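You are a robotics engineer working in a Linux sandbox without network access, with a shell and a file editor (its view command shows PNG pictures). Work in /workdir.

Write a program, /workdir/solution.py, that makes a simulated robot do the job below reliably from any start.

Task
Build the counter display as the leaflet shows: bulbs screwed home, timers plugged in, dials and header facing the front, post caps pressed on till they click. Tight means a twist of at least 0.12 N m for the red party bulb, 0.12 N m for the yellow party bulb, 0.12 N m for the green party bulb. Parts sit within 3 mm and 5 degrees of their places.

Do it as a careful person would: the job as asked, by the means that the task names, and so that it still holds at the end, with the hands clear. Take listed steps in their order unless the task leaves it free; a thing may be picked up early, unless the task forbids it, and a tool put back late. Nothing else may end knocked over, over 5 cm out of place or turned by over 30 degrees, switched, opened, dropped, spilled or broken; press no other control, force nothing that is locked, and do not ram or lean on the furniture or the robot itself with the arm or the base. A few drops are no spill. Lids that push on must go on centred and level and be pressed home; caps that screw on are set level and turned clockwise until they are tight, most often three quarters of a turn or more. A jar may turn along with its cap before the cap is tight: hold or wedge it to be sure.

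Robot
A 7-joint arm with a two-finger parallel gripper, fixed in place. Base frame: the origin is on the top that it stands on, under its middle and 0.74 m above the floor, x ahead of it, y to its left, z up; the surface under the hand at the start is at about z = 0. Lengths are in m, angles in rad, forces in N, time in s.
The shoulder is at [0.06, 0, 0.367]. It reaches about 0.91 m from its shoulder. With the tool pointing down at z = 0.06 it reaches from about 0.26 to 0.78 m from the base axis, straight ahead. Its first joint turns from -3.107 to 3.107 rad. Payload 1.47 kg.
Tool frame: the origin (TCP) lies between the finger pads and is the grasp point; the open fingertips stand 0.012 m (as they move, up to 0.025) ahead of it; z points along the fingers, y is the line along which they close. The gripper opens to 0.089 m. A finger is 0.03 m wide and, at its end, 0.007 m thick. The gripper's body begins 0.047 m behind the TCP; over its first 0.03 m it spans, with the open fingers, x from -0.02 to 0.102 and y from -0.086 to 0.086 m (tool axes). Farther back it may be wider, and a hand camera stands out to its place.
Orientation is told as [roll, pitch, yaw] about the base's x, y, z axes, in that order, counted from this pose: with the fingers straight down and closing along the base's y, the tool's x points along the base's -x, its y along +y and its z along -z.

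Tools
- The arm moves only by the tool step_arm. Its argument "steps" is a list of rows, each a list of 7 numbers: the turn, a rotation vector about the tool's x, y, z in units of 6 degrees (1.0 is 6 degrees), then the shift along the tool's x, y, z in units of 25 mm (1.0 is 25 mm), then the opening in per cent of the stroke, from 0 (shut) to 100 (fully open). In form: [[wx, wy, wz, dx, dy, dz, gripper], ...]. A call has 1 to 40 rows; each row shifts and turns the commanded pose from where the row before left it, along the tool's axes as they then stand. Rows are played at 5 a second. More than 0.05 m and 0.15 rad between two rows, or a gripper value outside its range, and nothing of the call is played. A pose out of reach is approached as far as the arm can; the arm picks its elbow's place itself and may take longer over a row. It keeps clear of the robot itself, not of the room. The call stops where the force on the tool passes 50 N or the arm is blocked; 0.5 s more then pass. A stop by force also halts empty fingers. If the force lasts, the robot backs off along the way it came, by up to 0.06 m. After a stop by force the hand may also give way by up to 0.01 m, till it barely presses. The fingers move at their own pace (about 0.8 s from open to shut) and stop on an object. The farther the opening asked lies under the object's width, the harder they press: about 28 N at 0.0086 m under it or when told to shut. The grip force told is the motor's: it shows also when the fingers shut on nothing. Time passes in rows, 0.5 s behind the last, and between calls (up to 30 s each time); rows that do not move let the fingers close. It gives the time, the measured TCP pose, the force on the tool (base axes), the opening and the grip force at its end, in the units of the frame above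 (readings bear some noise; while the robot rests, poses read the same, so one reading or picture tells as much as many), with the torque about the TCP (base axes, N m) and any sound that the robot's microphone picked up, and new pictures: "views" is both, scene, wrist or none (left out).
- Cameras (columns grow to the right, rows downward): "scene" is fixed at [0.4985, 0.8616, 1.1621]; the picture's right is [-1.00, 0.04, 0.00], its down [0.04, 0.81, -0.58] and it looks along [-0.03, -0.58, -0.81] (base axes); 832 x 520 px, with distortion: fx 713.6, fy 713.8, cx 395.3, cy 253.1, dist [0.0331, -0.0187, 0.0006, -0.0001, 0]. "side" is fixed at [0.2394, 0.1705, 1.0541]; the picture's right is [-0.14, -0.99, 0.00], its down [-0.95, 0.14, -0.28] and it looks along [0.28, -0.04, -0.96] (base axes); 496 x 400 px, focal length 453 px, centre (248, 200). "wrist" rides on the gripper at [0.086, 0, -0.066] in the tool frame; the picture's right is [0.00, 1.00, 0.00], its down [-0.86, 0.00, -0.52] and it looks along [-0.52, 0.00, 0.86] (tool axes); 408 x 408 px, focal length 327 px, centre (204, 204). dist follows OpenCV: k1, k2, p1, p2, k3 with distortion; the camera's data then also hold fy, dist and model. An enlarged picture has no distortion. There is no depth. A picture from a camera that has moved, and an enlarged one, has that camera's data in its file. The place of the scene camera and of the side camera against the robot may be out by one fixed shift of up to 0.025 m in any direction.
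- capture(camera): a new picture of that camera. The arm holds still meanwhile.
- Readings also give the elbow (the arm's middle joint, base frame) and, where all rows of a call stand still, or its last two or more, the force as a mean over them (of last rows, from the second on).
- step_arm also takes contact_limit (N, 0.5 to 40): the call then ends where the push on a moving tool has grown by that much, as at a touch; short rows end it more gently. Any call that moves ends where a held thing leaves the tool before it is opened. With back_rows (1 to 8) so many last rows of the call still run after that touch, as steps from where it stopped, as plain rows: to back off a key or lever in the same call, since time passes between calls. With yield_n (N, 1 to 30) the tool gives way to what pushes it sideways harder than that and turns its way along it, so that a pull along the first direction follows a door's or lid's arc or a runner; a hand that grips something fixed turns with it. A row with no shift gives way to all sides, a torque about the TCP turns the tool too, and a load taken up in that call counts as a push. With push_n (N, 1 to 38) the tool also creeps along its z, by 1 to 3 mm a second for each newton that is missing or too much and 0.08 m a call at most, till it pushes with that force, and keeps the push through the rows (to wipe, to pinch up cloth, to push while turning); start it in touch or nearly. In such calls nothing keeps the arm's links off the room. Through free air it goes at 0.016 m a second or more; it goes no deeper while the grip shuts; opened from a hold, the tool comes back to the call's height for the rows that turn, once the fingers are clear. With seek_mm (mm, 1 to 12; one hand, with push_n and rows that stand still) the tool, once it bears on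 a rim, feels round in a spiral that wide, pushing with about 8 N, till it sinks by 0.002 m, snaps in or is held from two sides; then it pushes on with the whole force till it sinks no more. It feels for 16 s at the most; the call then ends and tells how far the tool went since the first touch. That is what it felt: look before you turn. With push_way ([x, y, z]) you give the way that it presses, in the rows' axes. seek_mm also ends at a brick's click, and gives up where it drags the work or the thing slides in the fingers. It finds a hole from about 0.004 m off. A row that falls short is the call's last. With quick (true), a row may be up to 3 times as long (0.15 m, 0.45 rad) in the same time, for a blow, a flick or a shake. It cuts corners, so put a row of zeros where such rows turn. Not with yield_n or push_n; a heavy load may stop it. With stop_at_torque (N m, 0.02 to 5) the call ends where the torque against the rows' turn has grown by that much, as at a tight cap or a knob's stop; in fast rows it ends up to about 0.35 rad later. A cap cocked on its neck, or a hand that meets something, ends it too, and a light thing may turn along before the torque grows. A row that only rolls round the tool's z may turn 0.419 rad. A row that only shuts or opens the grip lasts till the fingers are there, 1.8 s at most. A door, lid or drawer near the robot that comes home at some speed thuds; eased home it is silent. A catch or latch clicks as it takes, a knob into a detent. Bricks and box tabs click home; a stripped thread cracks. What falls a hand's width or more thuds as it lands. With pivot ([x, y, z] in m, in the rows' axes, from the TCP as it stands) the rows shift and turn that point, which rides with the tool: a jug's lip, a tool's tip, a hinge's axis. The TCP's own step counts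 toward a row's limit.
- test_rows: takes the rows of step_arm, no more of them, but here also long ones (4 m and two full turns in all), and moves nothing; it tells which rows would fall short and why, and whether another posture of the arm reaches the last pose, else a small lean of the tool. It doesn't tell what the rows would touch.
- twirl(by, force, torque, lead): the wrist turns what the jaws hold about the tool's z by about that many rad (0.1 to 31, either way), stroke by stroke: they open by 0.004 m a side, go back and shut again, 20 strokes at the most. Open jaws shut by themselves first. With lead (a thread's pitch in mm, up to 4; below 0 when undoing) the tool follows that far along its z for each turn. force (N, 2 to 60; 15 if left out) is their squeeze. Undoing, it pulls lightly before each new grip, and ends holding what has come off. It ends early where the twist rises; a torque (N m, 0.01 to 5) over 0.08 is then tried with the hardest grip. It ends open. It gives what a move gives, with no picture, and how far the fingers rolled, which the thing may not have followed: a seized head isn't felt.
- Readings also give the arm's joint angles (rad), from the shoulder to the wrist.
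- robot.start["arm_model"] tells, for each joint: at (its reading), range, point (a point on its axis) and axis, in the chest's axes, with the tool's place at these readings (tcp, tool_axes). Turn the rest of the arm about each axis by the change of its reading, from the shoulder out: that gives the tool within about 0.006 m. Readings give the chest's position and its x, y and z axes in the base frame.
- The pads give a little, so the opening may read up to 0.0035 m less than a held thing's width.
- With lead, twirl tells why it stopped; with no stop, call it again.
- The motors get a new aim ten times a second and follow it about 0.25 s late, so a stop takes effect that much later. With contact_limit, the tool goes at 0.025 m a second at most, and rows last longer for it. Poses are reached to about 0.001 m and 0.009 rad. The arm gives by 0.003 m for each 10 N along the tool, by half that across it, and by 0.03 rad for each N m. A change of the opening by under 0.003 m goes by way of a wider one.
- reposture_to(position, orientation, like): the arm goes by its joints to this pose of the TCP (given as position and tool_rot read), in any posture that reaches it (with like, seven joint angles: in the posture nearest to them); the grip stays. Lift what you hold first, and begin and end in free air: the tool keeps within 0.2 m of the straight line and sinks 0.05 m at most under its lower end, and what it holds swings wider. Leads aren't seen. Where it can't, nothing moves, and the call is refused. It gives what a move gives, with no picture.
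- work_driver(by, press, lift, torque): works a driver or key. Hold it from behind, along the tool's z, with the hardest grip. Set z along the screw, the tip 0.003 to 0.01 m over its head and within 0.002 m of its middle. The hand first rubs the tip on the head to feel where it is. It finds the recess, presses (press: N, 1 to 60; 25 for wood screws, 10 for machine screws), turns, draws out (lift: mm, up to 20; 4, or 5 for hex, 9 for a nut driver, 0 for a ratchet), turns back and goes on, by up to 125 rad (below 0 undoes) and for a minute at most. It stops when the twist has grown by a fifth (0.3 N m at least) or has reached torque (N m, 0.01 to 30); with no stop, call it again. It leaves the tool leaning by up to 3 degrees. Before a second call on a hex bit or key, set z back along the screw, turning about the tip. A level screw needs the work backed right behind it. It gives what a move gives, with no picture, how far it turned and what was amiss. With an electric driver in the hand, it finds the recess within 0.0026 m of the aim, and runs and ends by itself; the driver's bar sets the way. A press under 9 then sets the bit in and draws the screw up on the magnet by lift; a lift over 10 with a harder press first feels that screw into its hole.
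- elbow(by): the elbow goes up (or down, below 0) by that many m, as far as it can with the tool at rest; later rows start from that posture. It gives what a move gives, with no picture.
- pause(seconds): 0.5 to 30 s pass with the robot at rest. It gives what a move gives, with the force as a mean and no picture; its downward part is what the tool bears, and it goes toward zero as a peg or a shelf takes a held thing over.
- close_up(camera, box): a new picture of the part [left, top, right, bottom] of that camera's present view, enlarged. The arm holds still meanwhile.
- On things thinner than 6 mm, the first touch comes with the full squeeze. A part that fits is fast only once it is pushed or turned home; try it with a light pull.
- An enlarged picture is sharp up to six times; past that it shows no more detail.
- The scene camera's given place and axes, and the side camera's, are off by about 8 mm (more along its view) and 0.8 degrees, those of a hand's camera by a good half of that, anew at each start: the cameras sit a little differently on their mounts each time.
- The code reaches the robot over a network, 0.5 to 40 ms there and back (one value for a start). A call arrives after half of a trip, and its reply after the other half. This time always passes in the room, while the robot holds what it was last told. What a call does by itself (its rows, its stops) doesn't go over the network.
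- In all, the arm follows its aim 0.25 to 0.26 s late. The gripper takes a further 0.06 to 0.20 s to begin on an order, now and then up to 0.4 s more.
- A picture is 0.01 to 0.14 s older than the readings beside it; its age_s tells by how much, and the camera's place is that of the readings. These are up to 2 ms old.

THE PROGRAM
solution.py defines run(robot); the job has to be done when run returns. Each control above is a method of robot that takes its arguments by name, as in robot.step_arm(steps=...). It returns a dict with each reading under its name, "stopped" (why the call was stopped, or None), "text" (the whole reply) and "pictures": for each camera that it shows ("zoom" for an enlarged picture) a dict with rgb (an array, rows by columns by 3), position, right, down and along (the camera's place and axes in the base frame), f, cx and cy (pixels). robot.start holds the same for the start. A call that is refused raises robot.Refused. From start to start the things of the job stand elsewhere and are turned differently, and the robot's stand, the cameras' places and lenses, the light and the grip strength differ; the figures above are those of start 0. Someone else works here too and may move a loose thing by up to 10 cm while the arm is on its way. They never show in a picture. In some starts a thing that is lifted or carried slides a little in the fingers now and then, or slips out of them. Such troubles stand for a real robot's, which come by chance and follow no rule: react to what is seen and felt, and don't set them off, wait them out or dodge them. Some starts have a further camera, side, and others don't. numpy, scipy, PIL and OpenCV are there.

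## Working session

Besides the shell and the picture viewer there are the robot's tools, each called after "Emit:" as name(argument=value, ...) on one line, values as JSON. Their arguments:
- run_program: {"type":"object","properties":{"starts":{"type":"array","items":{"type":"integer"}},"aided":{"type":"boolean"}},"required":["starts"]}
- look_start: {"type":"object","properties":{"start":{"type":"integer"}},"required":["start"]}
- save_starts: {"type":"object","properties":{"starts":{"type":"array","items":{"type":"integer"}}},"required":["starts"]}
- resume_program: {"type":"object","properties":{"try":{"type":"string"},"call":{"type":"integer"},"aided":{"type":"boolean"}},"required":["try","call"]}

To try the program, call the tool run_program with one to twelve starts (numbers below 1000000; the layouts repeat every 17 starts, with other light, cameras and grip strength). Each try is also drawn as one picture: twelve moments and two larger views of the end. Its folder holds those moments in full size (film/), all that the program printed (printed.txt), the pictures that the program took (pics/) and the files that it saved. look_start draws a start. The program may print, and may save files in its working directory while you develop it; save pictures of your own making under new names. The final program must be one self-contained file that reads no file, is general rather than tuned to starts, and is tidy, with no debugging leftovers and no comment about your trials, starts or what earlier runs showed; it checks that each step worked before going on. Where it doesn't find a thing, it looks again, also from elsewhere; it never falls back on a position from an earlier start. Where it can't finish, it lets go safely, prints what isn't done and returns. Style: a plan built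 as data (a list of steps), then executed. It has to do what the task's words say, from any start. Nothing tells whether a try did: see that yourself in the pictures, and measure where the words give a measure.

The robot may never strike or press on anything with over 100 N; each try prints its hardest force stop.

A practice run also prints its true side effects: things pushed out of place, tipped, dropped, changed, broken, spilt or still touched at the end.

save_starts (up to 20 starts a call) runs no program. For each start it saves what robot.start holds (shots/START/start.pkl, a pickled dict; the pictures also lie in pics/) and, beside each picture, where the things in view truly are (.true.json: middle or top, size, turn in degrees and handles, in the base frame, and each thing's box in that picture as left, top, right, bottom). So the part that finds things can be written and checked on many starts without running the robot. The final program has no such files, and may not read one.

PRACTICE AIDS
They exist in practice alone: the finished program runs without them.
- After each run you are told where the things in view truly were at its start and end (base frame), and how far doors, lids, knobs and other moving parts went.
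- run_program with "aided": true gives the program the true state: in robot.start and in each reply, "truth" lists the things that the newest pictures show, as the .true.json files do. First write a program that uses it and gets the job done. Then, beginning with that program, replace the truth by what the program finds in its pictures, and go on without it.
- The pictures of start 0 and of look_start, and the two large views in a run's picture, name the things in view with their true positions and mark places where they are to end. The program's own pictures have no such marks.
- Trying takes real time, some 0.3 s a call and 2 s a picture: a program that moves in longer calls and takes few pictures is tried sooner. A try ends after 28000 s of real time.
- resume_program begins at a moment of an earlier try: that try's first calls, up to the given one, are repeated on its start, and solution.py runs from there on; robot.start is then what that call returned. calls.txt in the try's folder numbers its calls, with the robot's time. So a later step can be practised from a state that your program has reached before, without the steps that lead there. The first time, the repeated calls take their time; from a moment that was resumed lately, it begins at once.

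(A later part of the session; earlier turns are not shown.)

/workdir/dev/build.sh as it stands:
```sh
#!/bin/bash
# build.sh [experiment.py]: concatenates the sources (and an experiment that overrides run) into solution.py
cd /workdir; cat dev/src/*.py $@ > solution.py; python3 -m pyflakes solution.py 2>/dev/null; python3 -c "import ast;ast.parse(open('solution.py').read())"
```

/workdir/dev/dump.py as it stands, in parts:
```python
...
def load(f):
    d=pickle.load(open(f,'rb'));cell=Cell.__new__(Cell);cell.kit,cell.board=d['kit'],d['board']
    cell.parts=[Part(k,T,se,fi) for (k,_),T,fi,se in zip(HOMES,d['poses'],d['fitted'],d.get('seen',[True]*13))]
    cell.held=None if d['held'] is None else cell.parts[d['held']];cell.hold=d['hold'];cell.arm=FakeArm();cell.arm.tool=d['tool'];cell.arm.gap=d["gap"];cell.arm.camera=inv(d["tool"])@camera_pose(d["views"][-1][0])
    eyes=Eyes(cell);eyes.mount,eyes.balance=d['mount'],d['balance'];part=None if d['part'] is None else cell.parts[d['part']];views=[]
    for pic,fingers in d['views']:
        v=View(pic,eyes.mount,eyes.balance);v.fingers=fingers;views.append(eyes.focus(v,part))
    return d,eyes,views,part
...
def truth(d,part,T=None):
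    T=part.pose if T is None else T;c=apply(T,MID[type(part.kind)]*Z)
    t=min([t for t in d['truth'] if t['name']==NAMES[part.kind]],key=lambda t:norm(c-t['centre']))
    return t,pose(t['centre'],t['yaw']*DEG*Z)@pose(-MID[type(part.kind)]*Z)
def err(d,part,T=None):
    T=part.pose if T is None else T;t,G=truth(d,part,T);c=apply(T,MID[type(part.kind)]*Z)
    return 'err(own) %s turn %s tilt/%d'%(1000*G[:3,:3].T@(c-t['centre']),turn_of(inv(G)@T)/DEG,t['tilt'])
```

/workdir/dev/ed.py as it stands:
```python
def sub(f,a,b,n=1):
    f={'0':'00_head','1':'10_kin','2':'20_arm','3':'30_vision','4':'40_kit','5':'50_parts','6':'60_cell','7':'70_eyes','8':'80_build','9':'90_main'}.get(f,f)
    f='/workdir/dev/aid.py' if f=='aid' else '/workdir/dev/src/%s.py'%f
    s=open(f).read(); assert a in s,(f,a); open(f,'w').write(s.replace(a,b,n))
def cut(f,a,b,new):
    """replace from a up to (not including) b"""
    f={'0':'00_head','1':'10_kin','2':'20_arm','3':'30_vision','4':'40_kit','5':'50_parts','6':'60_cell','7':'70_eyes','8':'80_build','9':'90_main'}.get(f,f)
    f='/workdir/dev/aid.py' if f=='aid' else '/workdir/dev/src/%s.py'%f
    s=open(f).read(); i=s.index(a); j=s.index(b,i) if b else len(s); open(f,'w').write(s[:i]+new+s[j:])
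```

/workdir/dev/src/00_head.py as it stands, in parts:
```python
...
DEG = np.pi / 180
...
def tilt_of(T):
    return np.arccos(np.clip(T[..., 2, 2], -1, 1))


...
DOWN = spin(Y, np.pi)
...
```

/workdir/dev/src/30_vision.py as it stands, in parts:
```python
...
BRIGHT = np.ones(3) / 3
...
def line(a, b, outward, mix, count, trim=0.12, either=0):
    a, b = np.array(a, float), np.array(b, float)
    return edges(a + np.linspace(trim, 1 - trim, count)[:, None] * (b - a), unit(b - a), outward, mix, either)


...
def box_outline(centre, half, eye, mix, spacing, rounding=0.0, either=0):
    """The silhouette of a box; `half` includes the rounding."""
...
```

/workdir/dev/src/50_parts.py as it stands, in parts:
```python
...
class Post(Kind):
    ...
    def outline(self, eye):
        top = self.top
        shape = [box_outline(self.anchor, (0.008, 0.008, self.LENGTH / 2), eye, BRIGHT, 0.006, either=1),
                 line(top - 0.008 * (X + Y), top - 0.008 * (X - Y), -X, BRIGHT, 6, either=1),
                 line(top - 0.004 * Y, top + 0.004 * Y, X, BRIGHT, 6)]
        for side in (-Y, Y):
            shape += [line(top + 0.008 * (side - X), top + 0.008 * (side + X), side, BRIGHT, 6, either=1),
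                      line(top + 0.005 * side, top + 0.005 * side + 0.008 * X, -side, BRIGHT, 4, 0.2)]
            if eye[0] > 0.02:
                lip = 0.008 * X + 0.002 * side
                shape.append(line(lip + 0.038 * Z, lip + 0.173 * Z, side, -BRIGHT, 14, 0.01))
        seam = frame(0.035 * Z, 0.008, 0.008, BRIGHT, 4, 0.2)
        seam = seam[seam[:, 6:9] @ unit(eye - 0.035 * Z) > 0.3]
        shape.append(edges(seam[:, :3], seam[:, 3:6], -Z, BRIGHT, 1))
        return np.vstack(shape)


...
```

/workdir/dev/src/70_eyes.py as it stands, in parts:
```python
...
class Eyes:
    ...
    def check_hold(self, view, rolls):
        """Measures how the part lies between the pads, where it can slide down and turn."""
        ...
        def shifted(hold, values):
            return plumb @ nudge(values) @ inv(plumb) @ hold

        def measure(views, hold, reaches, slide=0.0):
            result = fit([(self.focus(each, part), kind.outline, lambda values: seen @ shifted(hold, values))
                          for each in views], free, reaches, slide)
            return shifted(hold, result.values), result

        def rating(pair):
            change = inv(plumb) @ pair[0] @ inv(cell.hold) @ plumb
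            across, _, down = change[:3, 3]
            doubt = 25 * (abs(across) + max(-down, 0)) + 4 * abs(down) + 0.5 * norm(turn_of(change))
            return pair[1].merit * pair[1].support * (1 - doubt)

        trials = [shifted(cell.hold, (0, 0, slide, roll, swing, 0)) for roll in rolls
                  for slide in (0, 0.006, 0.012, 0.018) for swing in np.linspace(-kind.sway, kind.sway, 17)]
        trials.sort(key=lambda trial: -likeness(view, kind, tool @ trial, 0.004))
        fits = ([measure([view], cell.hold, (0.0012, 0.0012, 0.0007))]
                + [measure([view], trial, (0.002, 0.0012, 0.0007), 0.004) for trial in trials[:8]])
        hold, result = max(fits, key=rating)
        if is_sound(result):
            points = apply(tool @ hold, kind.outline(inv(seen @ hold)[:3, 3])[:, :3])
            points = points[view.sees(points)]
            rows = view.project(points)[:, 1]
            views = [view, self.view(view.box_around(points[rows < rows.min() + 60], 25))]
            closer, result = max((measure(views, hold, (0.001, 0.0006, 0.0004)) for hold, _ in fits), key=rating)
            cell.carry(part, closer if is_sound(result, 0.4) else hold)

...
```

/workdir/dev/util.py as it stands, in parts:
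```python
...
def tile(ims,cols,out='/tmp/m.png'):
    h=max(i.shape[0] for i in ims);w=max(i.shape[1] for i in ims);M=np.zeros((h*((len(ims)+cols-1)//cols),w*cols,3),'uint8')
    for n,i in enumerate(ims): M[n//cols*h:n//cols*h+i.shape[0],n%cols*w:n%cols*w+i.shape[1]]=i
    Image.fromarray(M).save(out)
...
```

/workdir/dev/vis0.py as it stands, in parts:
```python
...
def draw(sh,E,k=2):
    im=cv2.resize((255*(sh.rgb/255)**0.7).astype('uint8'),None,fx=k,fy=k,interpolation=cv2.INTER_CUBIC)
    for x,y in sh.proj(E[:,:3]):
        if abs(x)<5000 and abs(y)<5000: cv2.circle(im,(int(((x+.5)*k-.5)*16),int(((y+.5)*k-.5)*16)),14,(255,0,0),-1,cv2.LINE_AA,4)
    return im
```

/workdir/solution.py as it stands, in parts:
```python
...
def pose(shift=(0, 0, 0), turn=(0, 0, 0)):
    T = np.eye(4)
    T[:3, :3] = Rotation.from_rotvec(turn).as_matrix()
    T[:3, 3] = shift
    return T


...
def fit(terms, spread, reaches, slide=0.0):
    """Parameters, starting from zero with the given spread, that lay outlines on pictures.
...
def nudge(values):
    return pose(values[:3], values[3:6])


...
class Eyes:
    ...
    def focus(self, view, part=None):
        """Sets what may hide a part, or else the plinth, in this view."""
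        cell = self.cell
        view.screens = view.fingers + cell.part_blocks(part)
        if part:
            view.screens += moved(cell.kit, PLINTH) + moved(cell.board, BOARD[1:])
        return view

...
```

```bash
cd /workdir/dev && export OMP_NUM_THREADS=1 && cat > /tmp/h.py <<'E'
from dump import *
ims=[]
for f in sys.argv[1:]:
    d,eyes,views,part=load('/workdir/runs/'+f+'.pkl');kind=part.kind;t,G=truth(d,part)
    prior=d['tool']@d['hold'];eyes.view=lambda box=None:views[-1]
    eyes.check_hold(views[0],(0,));T=d['tool']@eyes.cell.hold
    print(f,len(views),'prior',err(d,part,prior),'\n  fit',err(d,part,T),'lean',tilt_of(d['tool']@DOWN)/DEG, 'hold',1000*d['hold'][:3,3])
    ims+=[draw(views[0],[(kind.outline,prior)],1),draw(views[0],[(kind.outline,T)],1),draw(views[-1],[(kind.outline,T)],1)]
tile(ims,3)
E
PYTHONPATH=.:$PYTHONPATH python3 /tmp/h.py 043_start170/d0451_hold9 042_start150/d0355_hold9 043_start164/d0347_hold9
```

```text
043_start170/d0451_hold9 2 prior err(own) [-1.63  0.3  -0.61] turn [-0.06  0.01  0.03] tilt/1 
  fit err(own) [ 0.16  0.52 -1.61] turn [-0.01 -0.12  0.04] tilt/1 lean 0.058042974129537475 hold [  0.15   0.   164.02]
042_start150/d0355_hold9 2 prior err(own) [-2.3  -0.46  0.07] turn [ 0.11 -0.18 -0.63] tilt/2 
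  fit err(own) [  0.78  -0.44 -30.77] turn [-0.19 -2.01 -0.64] tilt/2 lean 0.21041116768753365 hold [  0.26   0.   164.6 ]
043_start164/d0347_hold9 2 prior err(own) [-3.36  0.3   0.13] turn [-0.08 -0.25  0.35] tilt/2 
  fit err(own) [-6.13 -0.32 -1.59] turn [-0.32  2.92  0.41] tilt/2 lean 0.26658888657392693 hold [  1.22   0.   163.82]
```

View /tmp/m.png

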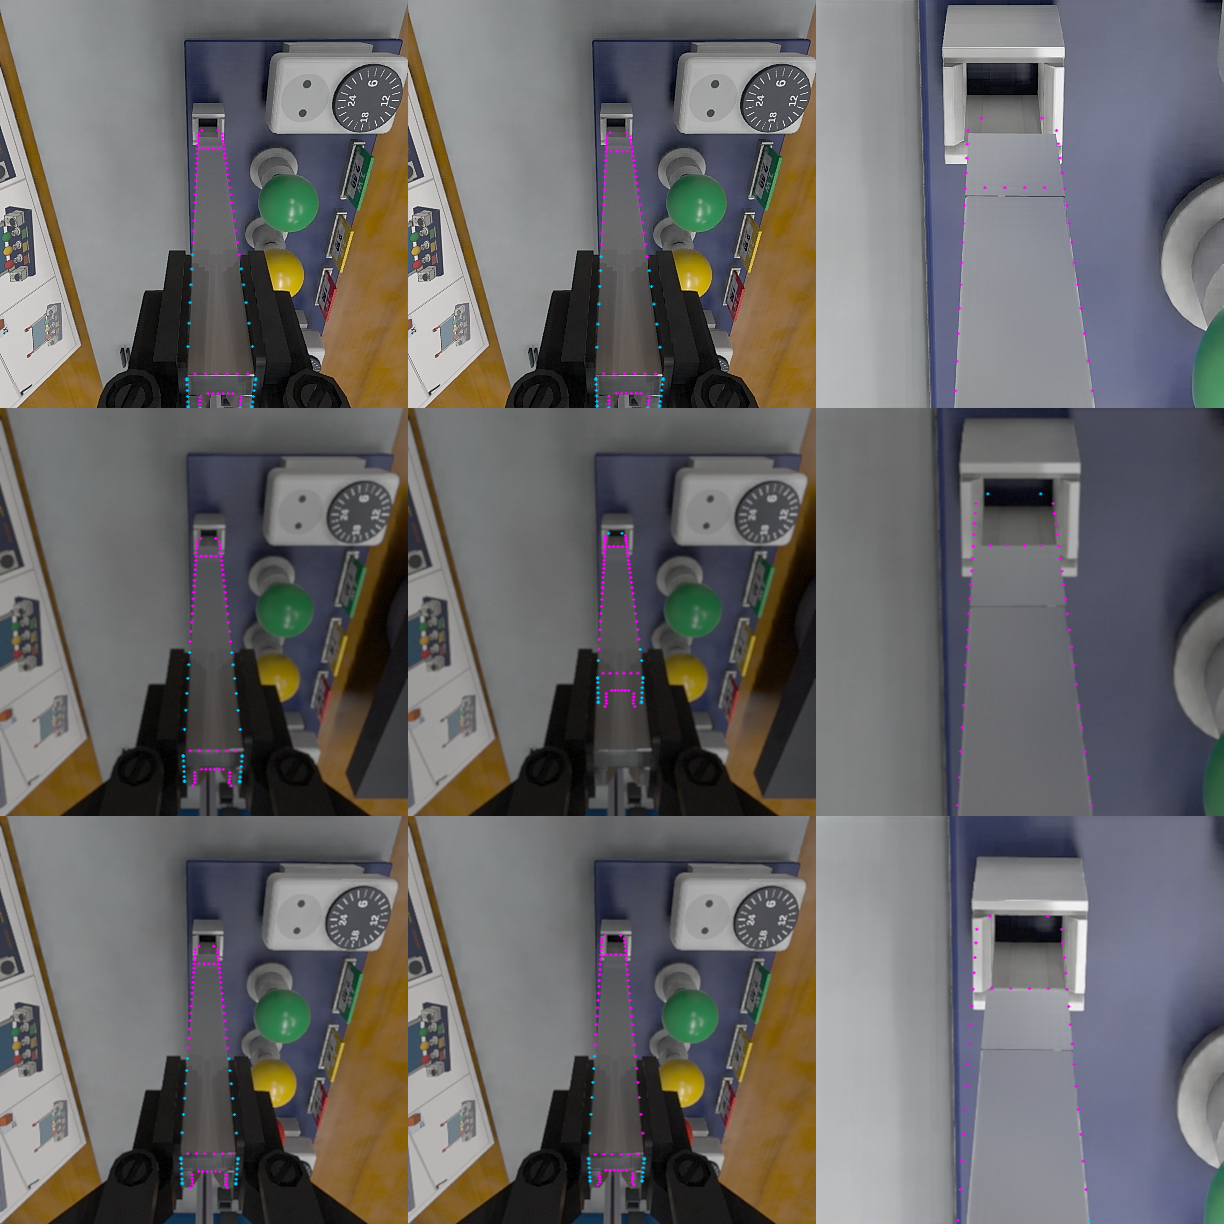

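```bash
cd /workdir/dev && export OMP_NUM_THREADS=1 && cat > /tmp/h2.py <<'E'
from dump import *
import solution as S
for f in sys.argv[1:]:
    d,eyes,views,part=load('/workdir/runs/'+f+'.pkl');kind=part.kind;t,G=truth(d,part)
    tool=d['tool'];seen=inv(eyes.arm.camera@eyes.mount);plumb=pose(0.012*Z,np.arctan2(-tool[2,0],-tool[2,2])*Y)
    free=(0.002*kind.sway,0.0002,0.003,0.001,kind.sway/8,0.001)
    sh=lambda hold,v:plumb@nudge(v)@inv(plumb)@hold
    print(f)
    for sw in np.arange(-4,4.1,.5):
        h=sh(d['hold'],(0,0,0,0,sw*DEG,0))
        r=fit([(eyes.focus(v,part),kind.outline,lambda x:seen@sh(h,x)) for v in views],free,(0.001,0.0006,0.0004))
        h2=sh(h,r.values)
        rs=[fit([(eyes.focus(v,part),kind.outline,lambda x:seen@sh(h2,x))],np.array(free)*1e-3,(0.0004,)) for v in views]
        print('  %.1f'%sw,'foot shift',1000*(h2-d['hold'])[:3,3],'sup %.2f n %d'%(r.support,r.count),[(q.count,q.tried) for q in rs],err(d,part,tool@h2))
E
PYTHONPATH=.:$PYTHONPATH python3 /tmp/h2.py 043_start170/d0451_hold9 042_start150/d0355_hold9 043_start164/d0347_hold9
```

```text
043_start170/d0451_hold9
  -4.0 foot shift [-4.58  0.36  0.45] sup 0.79 n 84 [(54, 73), (31, 34)] err(own) [ 0.07  0.5  -1.11] turn [ 0.05 -1.86  0.04] tilt/1
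  -3.5 foot shift [-4.54  0.38  0.45] sup 0.79 n 85 [(54, 73), (30, 34)] err(own) [ 0.05  0.51 -1.11] turn [ 0.06 -1.84  0.04] tilt/1
  -3.0 foot shift [-4.57  0.36  0.46] sup 0.79 n 85 [(54, 73), (31, 34)] err(own) [ 0.08  0.5  -1.12] turn [ 0.05 -1.85  0.04] tilt/1
  -2.5 foot shift [-3.76  0.37  0.34] sup 0.82 n 85 [(54, 71), (32, 34)] err(own) [ 0.24  0.51 -0.97] turn [ 0.05 -1.22  0.04] tilt/1
  -2.0 foot shift [-3.74  0.36  0.22] sup 0.88 n 91 [(60, 69), (32, 34)] err(own) [ 0.49  0.49 -0.85] turn [ 0.05 -1.05  0.03] tilt/1
  -1.5 foot shift [-3.72  0.37  0.2 ] sup 0.89 n 92 [(60, 69), (32, 34)] err(own) [ 0.46  0.5  -0.83] turn [ 0.06 -1.05  0.03] tilt/1
  -1.0 foot shift [-3.58  0.37  0.22] sup 0.89 n 92 [(60, 69), (32, 34)] err(own) [ 0.4   0.5  -0.85] turn [ 0.05 -1.    0.03] tilt/1
  -0.5 foot shift [-1.92  0.22  0.92] sup 0.82 n 76 [(51, 59), (25, 34)] err(own) [ 0.07  0.51 -1.53] turn [-0.05 -0.14  0.03] tilt/1
  0.0 foot shift [-0.93  0.13  1.47] sup 0.77 n 73 [(51, 61), (22, 34)] err(own) [-0.04  0.5  -2.09] turn [-0.11  0.43  0.03] tilt/1
  0.5 foot shift [0.96 0.02 2.09] sup 0.75 n 71 [(52, 61), (19, 34)] err(own) [-0.21  0.47 -2.74] turn [-0.16  1.54  0.02] tilt/1
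  1.0 foot shift [2.07 0.09 2.27] sup 0.63 n 60 [(46, 61), (14, 34)] err(own) [-0.63  0.48 -2.94] turn [-0.12  1.99  0.02] tilt/1
  1.5 foot shift [2.07 0.09 2.27] sup 0.63 n 60 [(46, 61), (14, 34)] err(own) [-0.63  0.48 -2.94] turn [-0.12  1.99  0.02] tilt/1
  2.0 foot shift [2.49 0.16 2.3 ] sup 0.64 n 61 [(50, 61), (10, 34)] err(own) [-0.82  0.49 -2.98] turn [-0.08  2.14  0.02] tilt/1
  2.5 foot shift [4.96 0.27 3.37] sup 0.58 n 55 [(47, 69), (13, 34)] err(own) [-0.7   0.48 -4.18] turn [-0.    3.83  0.01] tilt/1
  3.0 foot shift [7.89 0.28 3.42] sup 0.60 n 57 [(43, 64), (13, 34)] err(own) [-1.93  0.49 -4.36] turn [-0.    4.92  0.  ] tilt/1
  3.5 foot shift [9.73 0.57 0.72] sup 0.49 n 48 [(32, 61), (15, 36)] err(own) [-5.46  0.77 -1.53] turn [0.   3.83 0.01] tilt/1
  4.0 foot shift [9.95 0.5  1.52] sup 0.57 n 54 [(38, 61), (15, 36)] err(own) [-4.64  0.75 -2.41] turn [-0.03  4.51  0.02] tilt/1
042_start150/d0355_hold9
  -4.0 foot shift [-5.46 -0.27 -0.33] sup 0.81 n 79 [(49, 64), (29, 34)] err(own) [-0.42 -0.32  0.34] turn [-0.19 -2.49 -0.63] tilt/2
  -3.5 foot shift [-5.49 -0.27 -0.46] sup 0.81 n 79 [(49, 64), (30, 34)] err(own) [-0.49 -0.32  0.46] turn [-0.19 -2.56 -0.63] tilt/2
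  -3.0 foot shift [-5.49 -0.27 -0.46] sup 0.81 n 79 [(49, 64), (30, 34)] err(own) [-0.5  -0.32  0.46] turn [-0.19 -2.57 -0.63] tilt/2
  -2.5 foot shift [-5.45 -0.27 -0.32] sup 0.81 n 79 [(49, 64), (29, 34)] err(own) [-0.41 -0.32  0.33] turn [-0.19 -2.48 -0.63] tilt/2
  -2.0 foot shift [-5.06 -0.27 -0.7 ] sup 0.78 n 76 [(49, 64), (27, 34)] err(own) [-0.3  -0.31  0.73] turn [-0.19 -2.16 -0.62] tilt/2
  -1.5 foot shift [-5.06 -0.27 -0.71] sup 0.78 n 76 [(49, 64), (27, 34)] err(own) [-0.3  -0.31  0.74] turn [-0.19 -2.16 -0.62] tilt/2
  -1.0 foot shift [-2.77 -0.19  2.18] sup 0.69 n 68 [(45, 64), (23, 34)] err(own) [ 0.17 -0.33 -2.1 ] turn [-0.11 -0.38 -0.64] tilt/2
  -0.5 foot shift [-2.39 -0.13  2.35] sup 0.67 n 66 [(46, 64), (22, 34)] err(own) [ 0.11 -0.32 -2.27] turn [-0.08 -0.17 -0.63] tilt/2
  0.0 foot shift [-0.37 -0.    3.07] sup 0.56 n 57 [(38, 65), (21, 36)] err(own) [-0.42 -0.31 -3.  ] turn [ 0.    0.79 -0.63] tilt/2
  0.5 foot shift [0.4  0.05 3.66] sup 0.63 n 64 [(43, 65), (21, 36)] err(own) [-0.39 -0.31 -3.61] turn [ 0.04  1.31 -0.64] tilt/2
  1.0 foot shift [0.8  0.15 2.43] sup 0.55 n 56 [(36, 65), (20, 36)] err(own) [-0.79 -0.3  -2.38] turn [ 0.1   1.31 -0.64] tilt/2
  1.5 foot shift [3.2  0.39 2.96] sup 0.51 n 52 [(34, 65), (17, 36)] err(own) [-1.64 -0.23 -2.97] turn [ 0.22  2.31 -0.64] tilt/2
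  2.0 foot shift [4.77 0.4  3.75] sup 0.52 n 53 [(35, 65), (18, 36)] err(own) [-1.91 -0.19 -3.82] turn [ 0.21  3.16 -0.63] tilt/2
  2.5 foot shift [6.04 0.41 3.23] sup 0.49 n 49 [(31, 65), (17, 36)] err(own) [-2.26 -0.16 -3.37] turn [ 0.21  3.76 -0.64] tilt/2
  3.0 foot shift [8.96 0.49 3.12] sup 0.56 n 57 [(36, 65), (19, 36)] err(own) [-2.79 -0.1  -3.45] turn [ 0.23  5.31 -0.63] tilt/2
  3.5 foot shift [8.96 0.42 3.18] sup 0.53 n 54 [(36, 65), (18, 36)] err(own) [-2.72 -0.11 -3.52] turn [ 0.19  5.35 -0.63] tilt/2
  4.0 foot shift [8.99 0.56 2.98] sup 0.54 n 55 [(37, 65), (19, 36)] err(own) [-2.89 -0.08 -3.3 ] turn [ 0.26  5.25 -0.63] tilt/2
043_start164/d0347_hold9
  -4.0 foot shift [-7.04  0.63  1.51] sup 0.82 n 89 [(59, 77), (30, 32)] err(own) [ 0.02  0.5  -1.45] turn [ 0.21 -2.62  0.35] tilt/2
  -3.5 foot shift [-6.54  0.63  0.65] sup 0.87 n 95 [(67, 77), (29, 32)] err(own) [ 0.16  0.46 -0.55] turn [ 0.24 -2.21  0.33] tilt/2
  -3.0 foot shift [-6.5   0.64  0.69] sup 0.88 n 96 [(68, 77), (28, 32)] err(own) [ 0.17  0.47 -0.59] turn [ 0.24 -2.18  0.33] tilt/2
  -2.5 foot shift [-6.49  0.64  0.7 ] sup 0.88 n 96 [(68, 77), (28, 32)] err(own) [ 0.17  0.47 -0.6 ] turn [ 0.24 -2.17  0.33] tilt/2
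  -2.0 foot shift [-6.49  0.65  0.71] sup 0.88 n 96 [(68, 77), (28, 32)] err(own) [ 0.18  0.47 -0.62] turn [ 0.25 -2.16  0.33] tilt/2
  -1.5 foot shift [-6.32  0.66  0.89] sup 0.88 n 96 [(68, 77), (27, 32)] err(own) [ 0.22  0.48 -0.79] turn [ 0.25 -2.02  0.34] tilt/2
  -1.0 foot shift [-5.13  0.61  1.82] sup 0.80 n 86 [(64, 77), (23, 32)] err(own) [ 0.27  0.51 -1.69] turn [ 0.19 -1.22  0.34] tilt/2
  -0.5 foot shift [-2.64  0.39  3.19] sup 0.65 n 64 [(47, 65), (18, 33)] err(own) [ 0.02  0.5  -3.05] turn [0.05 0.22 0.33] tilt/2
  0.0 foot shift [-0.75  0.15  3.7 ] sup 0.66 n 65 [(45, 65), (17, 34)] err(own) [-0.51  0.43 -3.59] turn [-0.06  1.1   0.32] tilt/2
  0.5 foot shift [-0.04  0.08  4.28] sup 0.62 n 61 [(44, 65), (17, 34)] err(own) [-0.44  0.43 -4.18] turn [-0.11  1.6   0.32] tilt/2
  1.0 foot shift [1.5  0.05 4.48] sup 0.58 n 57 [(41, 65), (16, 34)] err(own) [-1.03  0.4  -4.42] turn [-0.12  2.21  0.32] tilt/2
  1.5 foot shift [ 1.91 -0.01  3.17] sup 0.58 n 57 [(42, 65), (15, 34)] err(own) [-1.36  0.33 -3.12] turn [-0.11  2.27  0.32] tilt/2
  2.0 foot shift [ 4.48 -0.38  1.77] sup 0.46 n 46 [(43, 77), (11, 34)] err(own) [-3.62  0.04 -1.74] turn [-0.17  2.47  0.34] tilt/2
  2.5 foot shift [ 6.14 -0.8   0.23] sup 0.62 n 69 [(51, 78), (17, 34)] err(own) [-5.54 -0.3  -0.2 ] turn [-0.23  2.31  0.34] tilt/2
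  3.0 foot shift [ 8.14 -0.91  0.41] sup 0.75 n 84 [(61, 78), (22, 34)] err(own) [-6.39 -0.34 -0.44] turn [-0.27  3.05  0.36] tilt/2
  3.5 foot shift [ 8.13 -0.9   0.43] sup 0.73 n 82 [(61, 78), (22, 34)] err(own) [-6.38 -0.34 -0.46] turn [-0.27  3.06  0.36] tilt/2
  4.0 foot shift [ 8.71 -0.93  0.76] sup 0.68 n 76 [(61, 78), (17, 34)] err(own) [-6.4  -0.34 -0.83] turn [-0.3   3.41  0.35] tilt/2
```

```bash
cd /workdir/dev && export OMP_NUM_THREADS=1 && N=4 python3 t_reg.py hold bulb,timer,cap,ticket '04*' && python3 - <<'E'
from ed import *
sub('7','''            closer, result = max((measure(views, hold, (0.001, 0.0006, 0.0004)) for hold, _ in fits), key=rating)
''','''            trials = [trial for trial, _ in fits] + [shifted(trial, (0, 0, 0, 0, swing / 7, 0))
                                                     for trial in (cell.hold, hold) for swing in swings[1::2]]
            closer, result = max((measure(views, trial, (0.001, 0.0006, 0.0004)) for trial in trials), key=rating)
''')
sub('7','''        trials = [shifted(cell.hold, (0, 0, slide, roll, swing, 0)) for roll in rolls
                  for slide in (0, 0.006, 0.012, 0.018) for swing in np.linspace(-kind.sway, kind.sway, 17)]
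''','''        swings = np.linspace(-kind.sway, kind.sway, 17)
        trials = [shifted(cell.hold, (0, 0, slide, roll, swing, 0))
                  for roll in rolls for slide in (0, 0.006, 0.012, 0.018) for swing in swings]
''')
E
cd /workdir && bash dev/build.sh && cd dev && N=14 python3 t_reg.py hold post '0[234]*';  N=4 python3 t_reg.py hold bulb,timer,cap,ticket '04*'
```

```text
## bulb 78 fails 0 mean [-0.15 -0.03  0.31] xy50/90 [0.75 1.21] z50/90 [0.4  0.88] tilt50/90 [0.61 1.17] sup5/25/50 [0.48 0.66 0.78]
   043:171:0043_hold0 True [-0.6 -1.4  1.4] dtilt -0.7/2 sup 0.72 n 65 
   043:165:0038_hold0 True [-0.2 -1.   1. ] dtilt 1.3/0 sup 0.67 n 103 
   042:139:0046_hold0 True [0.4 1.1 1. ] dtilt -1.1/2 sup 0.81 n 91 
   042:139:0101_hold1 True [-0.3  1.   0.7] dtilt 1.6/11 sup 0.70 n 106 
## timer 51 fails 0 mean [-0.06 -0.03  0.4 ] xy50/90 [0.74 1.28] z50/90 [0.33 0.91] tilt50/90 [0.44 0.87] sup5/25/50 [0.32 0.37 0.42]
   042:144:0235_hold3 True [-0.5  1.3  6. ] dtilt 7.9/1 sup 0.54 n 45 
   043:169:0251_hold4 True [-1.1  0.2  1. ] dtilt -5.0/5 sup 0.38 n 58 
   043:169:0248_hold4 True [-1.3  0.2  0.1] dtilt -1.2/6 sup 0.38 n 58 
   042:150:0211_hold4 True [1.4 0.1 0.6] dtilt -0.8/1 sup 0.36 n 51 
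## cap 48 fails 0 mean [0.33 0.22 0.54] xy50/90 [1.15 1.82] z50/90 [0.52 1.44] tilt50/90 [0.58 0.91] sup5/25/50 [0.58 0.69 0.82]
   042:143:0433_hold12 True [ 0.1  0.1 -0.4] dtilt -8.0/8 sup 0.56 n 45 
   042:147:0415_hold12 True [-0.2  3.1  1.2] dtilt -0.6/1 sup 0.63 n 48 
   043:162:0462_hold12 True [ 1.3 -1.9  2.6] dtilt 0.2/0 sup 0.57 n 43 
   043:162:0442_hold11 True [-0.6 -2.2  1.4] dtilt 0.5/0 sup 0.83 n 63 
## ticket 36 fails 0 mean [-0.08 -0.12  0.16] xy50/90 [0.74 1.08] z50/90 [0.3  0.68] tilt50/90 [0.46 1.  ] sup5/25/50 [0.49 0.69 0.91]
   043:163:0292_hold6 True [ 0.8 -1.1  1. ] dtilt -0.3/1 sup 0.80 n 105 
   042:147:0251_hold5 True [ 0.5  0.9 -0.3] dtilt 1.3/0 sup 0.92 n 149 
   042:149:0272_hold5 True [-0.8 -0.8 -0.5] dtilt 0.8/0 sup 0.92 n 165 
   043:168:0254_hold5 True [ 0.9  0.5 -0.7] dtilt -0.6/1 sup 0.52 n 93 
## post 163 fails 0 mean [-0.17 -0.02 -1.78] xy50/90 [0.77 1.25] z50/90 [0.57 2.79] tilt50/90 [0.38 0.92] sup5/25/50 [0.52 0.59 0.64]
   042:143:0557_hold8 True [ -1.5 -13.2 -30.4] dtilt -22.4/87 sup 0.33 n 36 
   042:150:0387_hold9 True [  0.8   0.7 -43.7] dtilt -1.1/3 sup 0.54 n 75 
   042:150:0369_hold9 True [  0.2  -1.2 -42.7] dtilt -0.5/1 sup 0.60 n 85 
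   042:150:0366_hold9 True [ -0.   -0.5 -41.8] dtilt 0.9/0 sup 0.55 n 78 
   042:150:0377_hold9 True [  0.4  -0.5 -40.9] dtilt -0.3/1 sup 0.49 n 64 
   042:150:0358_hold9 True [  0.4  -0.5 -32.2] dtilt 0.2/0 sup 0.52 n 69 
   043:170:0454_hold9 True [ -9.5 -11.9   2.8] dtilt -2.9/4 sup 0.47 n 51 
   043:170:0399_hold9 True [-0.9  3.6 -2.8] dtilt 0.2/94 sup 0.89 n 34 
   037:108:0436_hold9 True [ 0.4 -0.1  4.1] dtilt 0.1/1 sup 0.58 n 60 
   034:92:0050_hold9 True [-0.8 -0.1 -3.5] dtilt 0.9/0 sup 0.91 n 138 
   033:70:0330_hold8 True [ 0.  -0.4 -3.4] dtilt 1.3/0 sup 0.63 n 66 
   042:140:0323_hold8 True [-0.6  0.1 -3.1] dtilt 1.7/0 sup 0.47 n 47 
   026:36:0334_hold8 True [-0.5  0.1 -3.3] dtilt 1.1/0 sup 0.61 n 62 
   026:48:0497_hold8 True [-0.2  1.  -3. ] dtilt 1.2/0 sup 0.64 n 63 
## bulb 78 fails 0 mean [-0.15 -0.03  0.31] xy50/90 [0.75 1.21] z50/90 [0.4  0.88] tilt50/90 [0.61 1.16] sup5/25/50 [0.74 0.81 0.84]
   043:171:0043_hold0 True [-0.6 -1.4  1.4] dtilt -0.7/2 sup 0.74 n 109 
   043:165:0038_hold0 True [-0.2 -1.   1. ] dtilt 1.3/0 sup 0.85 n 122 
   042:139:0046_hold0 True [0.4 1.1 1. ] dtilt -1.1/2 sup 0.86 n 133 
   042:139:0101_hold1 True [-0.3  1.   0.7] dtilt 1.6/11 sup 0.73 n 112 
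## timer 51 fails 0 mean [-0.06 -0.    0.29] xy50/90 [0.74 1.28] z50/90 [0.35 0.88] tilt50/90 [0.43 0.82] sup5/25/50 [0.48 0.76 0.82]
   043:169:0251_hold4 True [-1.1  0.3  1.1] dtilt -5.0/5 sup 0.49 n 67 
   042:144:0235_hold3 True [-1.   2.1  0.8] dtilt -0.1/1 sup 0.76 n 50 
   043:169:0248_hold4 True [-1.3  0.2  0.1] dtilt -1.2/6 sup 0.47 n 64 
   042:150:0211_hold4 True [1.3 0.1 0.6] dtilt -0.8/1 sup 0.82 n 99 
## cap 48 fails 0 mean [0.26 0.29 0.55] xy50/90 [1.07 1.77] z50/90 [0.52 1.45] tilt50/90 [0.57 0.9 ] sup5/25/50 [0.61 0.72 0.83]
   042:143:0433_hold12 True [ 0.1  0.1 -0.4] dtilt -8.0/8 sup 0.54 n 43 
   042:147:0415_hold12 True [-0.2  3.1  1.2] dtilt -0.6/1 sup 0.63 n 48 
   043:162:0462_hold12 True [ 1.3 -1.9  2.6] dtilt 0.2/0 sup 0.61 n 46 
   042:146:0441_hold12 True [1.1 1.3 2.2] dtilt 0.2/0 sup 0.62 n 46 
## ticket 36 fails 0 mean [-0.08 -0.12  0.15] xy50/90 [0.74 1.09] z50/90 [0.31 0.68] tilt50/90 [0.48 1.  ] sup5/25/50 [0.83 0.92 0.95]
   043:163:0292_hold6 True [ 0.8 -1.2  1. ] dtilt -0.3/1 sup 0.81 n 106 
   042:147:0251_hold5 True [ 0.4  0.9 -0.3] dtilt 1.2/0 sup 0.92 n 149 
   042:149:0272_hold5 True [-0.8 -0.8 -0.5] dtilt 0.8/0 sup 0.92 n 165 
   043:168:0254_hold5 True [ 0.9  0.5 -0.7] dtilt -0.6/1 sup 0.82 n 147 
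```

```bash
cd /workdir/dev && export OMP_NUM_THREADS=1 && cat > /tmp/h3.py <<'E'
from dump import *
import solution as S
for f in sys.argv[1:]:
    d,eyes,views,part=load('/workdir/runs/'+f+'.pkl');kind=part.kind;t,G=truth(d,part)
    tool=d['tool'];seen=inv(eyes.arm.camera@eyes.mount);plumb=pose(0.012*Z,np.arctan2(-tool[2,0],-tool[2,2])*Y)
    free=(0.002*kind.sway,0.0002,0.003,0.001,kind.sway/8,0.001)
    sh=lambda hold,v:plumb@nudge(v)@inv(plumb)@hold
    print(f,'prior',err(d,part,tool@d['hold']));R=[]
    for sl in (-.004,-.002,0,.002,.004,.006):
      for sw in np.arange(-3,3.1,1):
        h=sh(d['hold'],(0,0,sl,0,sw*DEG,0))
        r=fit([(eyes.focus(v,part),kind.outline,lambda x:seen@sh(h,x)) for v in views],free,(0.001,0.0006,0.0004))
        h2=sh(h,r.values);R.append((r.merit*r.support,'  %.3f %.1f'%(sl,sw),'foot shift',1000*(h2-d['hold'])[:3,3],'sup %.2f n %d'%(r.support,r.count),err(d,part,tool@h2)))
    for r in sorted(R,key=lambda r:-r[0])[:3]: print(*r[1:])
    eyes.view=lambda box=None:views[-1];eyes.check_hold(views[0],(0,));print('  chosen',1000*(eyes.cell.hold-d['hold'])[:3,3],err(d,part,tool@eyes.cell.hold))
E
PYTHONPATH=.:$PYTHONPATH python3 /tmp/h3.py 037_start108/d0436_hold9 033_start70/d0330_hold8 042_start140/d0323_hold8 026_start36/d0334_hold8 026_start48/d0497_hold8
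```

```text
037_start108/d0436_hold9 prior err(own) [-0.04 -0.01  1.67] turn [   0.06   -0.47 -179.97] tilt/1
  -0.002 -1.0 foot shift [-1.68 -0.26 -2.51] sup 0.90 n 80 err(own) [-0.36  0.29  4.17] turn [  -1.33   -0.5  -179.96] tilt/1
  -0.002 0.0 foot shift [-0.4  -0.3  -1.56] sup 0.88 n 78 err(own) [-0.49  0.28  3.23] turn [   0.11   -0.44 -179.96] tilt/1
  0.004 -2.0 foot shift [-3.29 -0.23  1.82] sup 0.83 n 83 err(own) [-0.1   0.27 -0.21] turn [  -3.22   -0.53 -179.93] tilt/1
  chosen [-1.79 -0.18 -2.42] err(own) [-0.19  0.35  4.08] turn [  -1.6    -0.64 -179.96] tilt/1
033_start70/d0330_hold8 prior err(own) [0.09 0.48 0.35] turn [0.02 0.11 0.24] tilt/0
  0.004 -1.0 foot shift [-2.17 -0.75  2.66] sup 0.85 n 88 err(own) [ 0.41  0.02 -2.33] turn [-0.16 -1.09  0.24] tilt/0
  0.006 -1.0 foot shift [-2.58 -0.72  3.75] sup 0.84 n 87 err(own) [ 0.45  0.01 -3.43] turn [-0.13 -1.33  0.24] tilt/0
  -0.002 0.0 foot shift [ 0.06 -0.75 -0.77] sup 0.83 n 83 err(own) [0.59 0.02 1.12] turn [-0.17  0.47  0.24] tilt/0
  chosen [-2.58 -0.73  3.72] err(own) [ 0.42  0.01 -3.4 ] turn [-0.14 -1.34  0.24] tilt/0
042_start140/d0323_hold8 prior err(own) [-0.31 -0.81  0.64] turn [ 0.1  -0.17 -0.04] tilt/0
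  0.000 -2.0 foot shift [-0.69  0.87 -0.35] sup 0.84 n 83 err(own) [-0.37 -0.63  0.99] turn [ 0.55 -0.65 -0.04] tilt/0
  0.004 -1.0 foot shift [-2.34  0.94  3.81] sup 0.80 n 87 err(own) [-0.09 -0.59 -3.2 ] turn [ 0.57 -1.55 -0.05] tilt/0
  0.000 -1.0 foot shift [-0.47  0.9   0.01] sup 0.77 n 83 err(own) [-0.22 -0.64  0.63] turn [ 0.58 -0.42 -0.04] tilt/0
  chosen [-2.32  1.07  3.75] err(own) [-0.14 -0.61 -3.14] turn [ 0.67 -1.57 -0.05] tilt/0
026_start36/d0334_hold8 prior err(own) [-0.17 -0.46 -0.3 ] turn [ 0.28  0.23 -0.05] tilt/0
  0.004 -1.0 foot shift [-2.04  0.15  3.01] sup 0.82 n 84 err(own) [-0.1  -0.48 -3.34] turn [ 0.4  -1.04 -0.05] tilt/0
  0.000 -2.0 foot shift [0.13 0.15 0.01] sup 0.80 n 80 err(own) [-0.01 -0.5  -0.31] turn [ 0.4   0.42 -0.04] tilt/0
  0.000 0.0 foot shift [ 0.14  0.14 -0.01] sup 0.80 n 80 err(own) [-0.02 -0.5  -0.3 ] turn [ 0.39  0.42 -0.05] tilt/0
  chosen [-2.03  0.19  2.97] err(own) [-0.14 -0.49 -3.3 ] turn [ 0.43 -1.06 -0.06] tilt/0
026_start48/d0497_hold8 prior err(own) [-1.84  0.02 -0.26] turn [-0.08 -0.17 -0.06] tilt/0
  0.004 -1.0 foot shift [-2.37 -0.44  2.74] sup 0.79 n 81 err(own) [-1.   -0.23 -3.01] turn [-0.2  -1.16 -0.05] tilt/0
  0.006 -1.0 foot shift [-2.37 -0.44  2.75] sup 0.79 n 81 err(own) [-0.99 -0.23 -3.02] turn [-0.2  -1.16 -0.05] tilt/0
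  -0.004 -1.0 foot shift [-0.41 -0.48 -1.57] sup 0.80 n 78 err(own) [-0.91 -0.22  1.31] turn [-0.23  0.18 -0.04] tilt/0
  chosen [-2.37 -0.46  2.74] err(own) [-1.   -0.22 -3.  ] turn [-0.22 -1.16 -0.05] tilt/0
```

```bash
cd /workdir/dev && export OMP_NUM_THREADS=1 && cat > /tmp/h4.py <<'E'
from dump import *
ims=[]
for f in sys.argv[1:]:
    d,eyes,views,part=load('/workdir/runs/'+f+'.pkl');kind=part.kind;t,G=truth(d,part)
    prior=d['tool']@d['hold'];eyes.view=lambda box=None:views[-1]
    eyes.check_hold(views[0],(0,));T=d['tool']@eyes.cell.hold
    views[0].pose=views[-1].pose
    k=4;c=lambda im:im[318*k:408*k,160*k:256*k]
    ims+=[c(draw(views[0],[],k,.55)),c(draw(views[0],[(kind.outline,prior)],k,.55)),c(draw(views[0],[(kind.outline,T)],k,.55))]
tile(ims,3)
E
PYTHONPATH=.:$PYTHONPATH python3 /tmp/h4.py 037_start108/d0436_hold9 033_start70/d0330_hold8 042_start140/d0323_hold8
```

```text
(no output)
```

View /tmp/m.png

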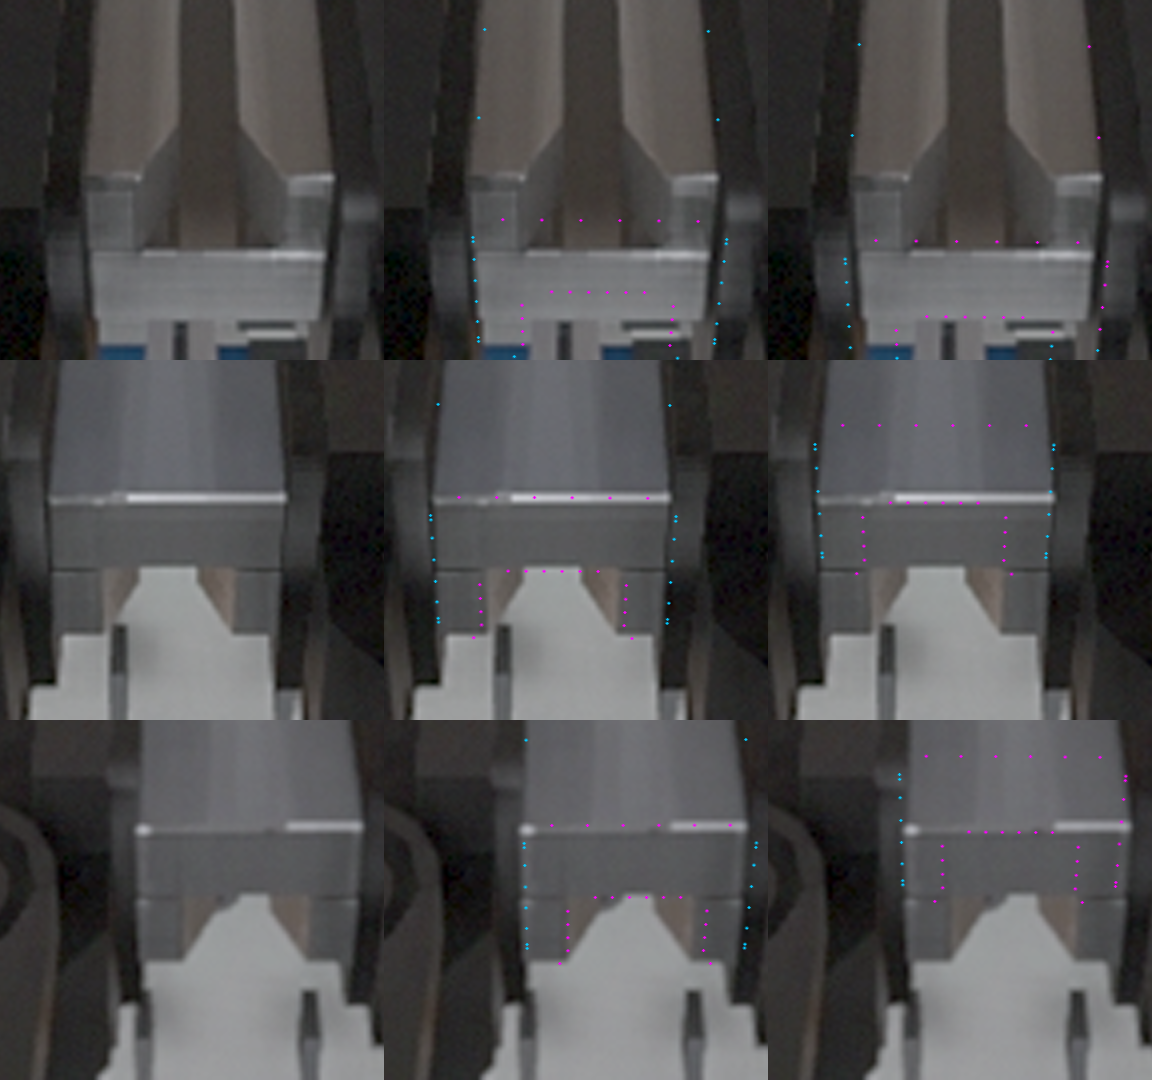

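```bash
cd /workdir/dev && export OMP_NUM_THREADS=1 && python3 - <<'E'
from ed import *
sub('5','''        top = self.top
        shape = [box_outline(self.anchor, (0.008''','''        top, held = self.top, norm(eye - self.top) < 0.11
        shape = [box_outline(self.anchor, (0.008''')
sub('5','line(top - 0.004 * Y, top + 0.004 * Y, X, BRIGHT, 6)]','line(top - 0.004 * Y, top + 0.004 * Y, X, BRIGHT, 6, either=held)]')
sub('5','line(top + 0.005 * side, top + 0.005 * side + 0.008 * X, -side, BRIGHT, 4, 0.2)]','line(top + 0.0048 * side, top + 0.0048 * side + 0.008 * X, -side, BRIGHT, 4, 0.2, held)]')
E
cd /workdir && bash dev/build.sh && cd dev && N=16 python3 t_reg.py hold post '0[234]*'
```

```text
## post 163 fails 0 mean [-0.18 -0.08 -1.49] xy50/90 [0.78 1.24] z50/90 [0.4  1.12] tilt50/90 [0.34 0.63] sup5/25/50 [0.52 0.61 0.65]
   042:150:0387_hold9 True [  0.8   0.7 -43.7] dtilt -1.1/3 sup 0.54 n 75 
   042:143:0557_hold8 True [ -1.5 -13.  -30.2] dtilt -22.2/87 sup 0.32 n 34 
   042:150:0369_hold9 True [  0.2  -1.2 -42.7] dtilt -0.5/1 sup 0.60 n 85 
   042:150:0366_hold9 True [ -0.   -0.5 -41.8] dtilt 0.9/0 sup 0.55 n 78 
   042:150:0377_hold9 True [  0.4  -0.5 -40.9] dtilt -0.3/1 sup 0.49 n 64 
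   042:150:0358_hold9 True [  0.4  -0.5 -32.2] dtilt 0.2/0 sup 0.52 n 69 
   043:170:0454_hold9 True [ -9.5 -11.9   2.9] dtilt -2.9/4 sup 0.50 n 54 
   043:170:0399_hold9 True [-0.9  3.6 -2.8] dtilt 0.2/94 sup 0.89 n 34 
   034:92:0050_hold9 True [-0.8 -0.1 -3.5] dtilt 0.9/0 sup 0.88 n 134 
   043:170:0422_hold9 True [-1.1  0.8  2.8] dtilt 0.4/0 sup 0.90 n 55 
   042:150:0417_hold9 True [ 0.1 -0.2 -2.6] dtilt 1.1/90 sup 0.59 n 55 
   023:19:0539_hold9 True [ 1.6  0.6 -1.1] dtilt 0.5/0 sup 0.52 n 58 
   037:107:0369_hold9 True [-0.5 -1.1  1.6] dtilt -0.1/2 sup 0.76 n 68 
   037:106:0321_hold8 True [ 0.7 -0.8 -1.2] dtilt -0.8/1 sup 0.61 n 63 
   031:61:0350_hold8 True [ 0.4 -1.3 -1. ] dtilt 0.5/1 sup 0.60 n 61 
   020:14:0602_hold9 True [ 0.4  1.7 -0.6] dtilt -0.4/1 sup 0.75 n 106 
```

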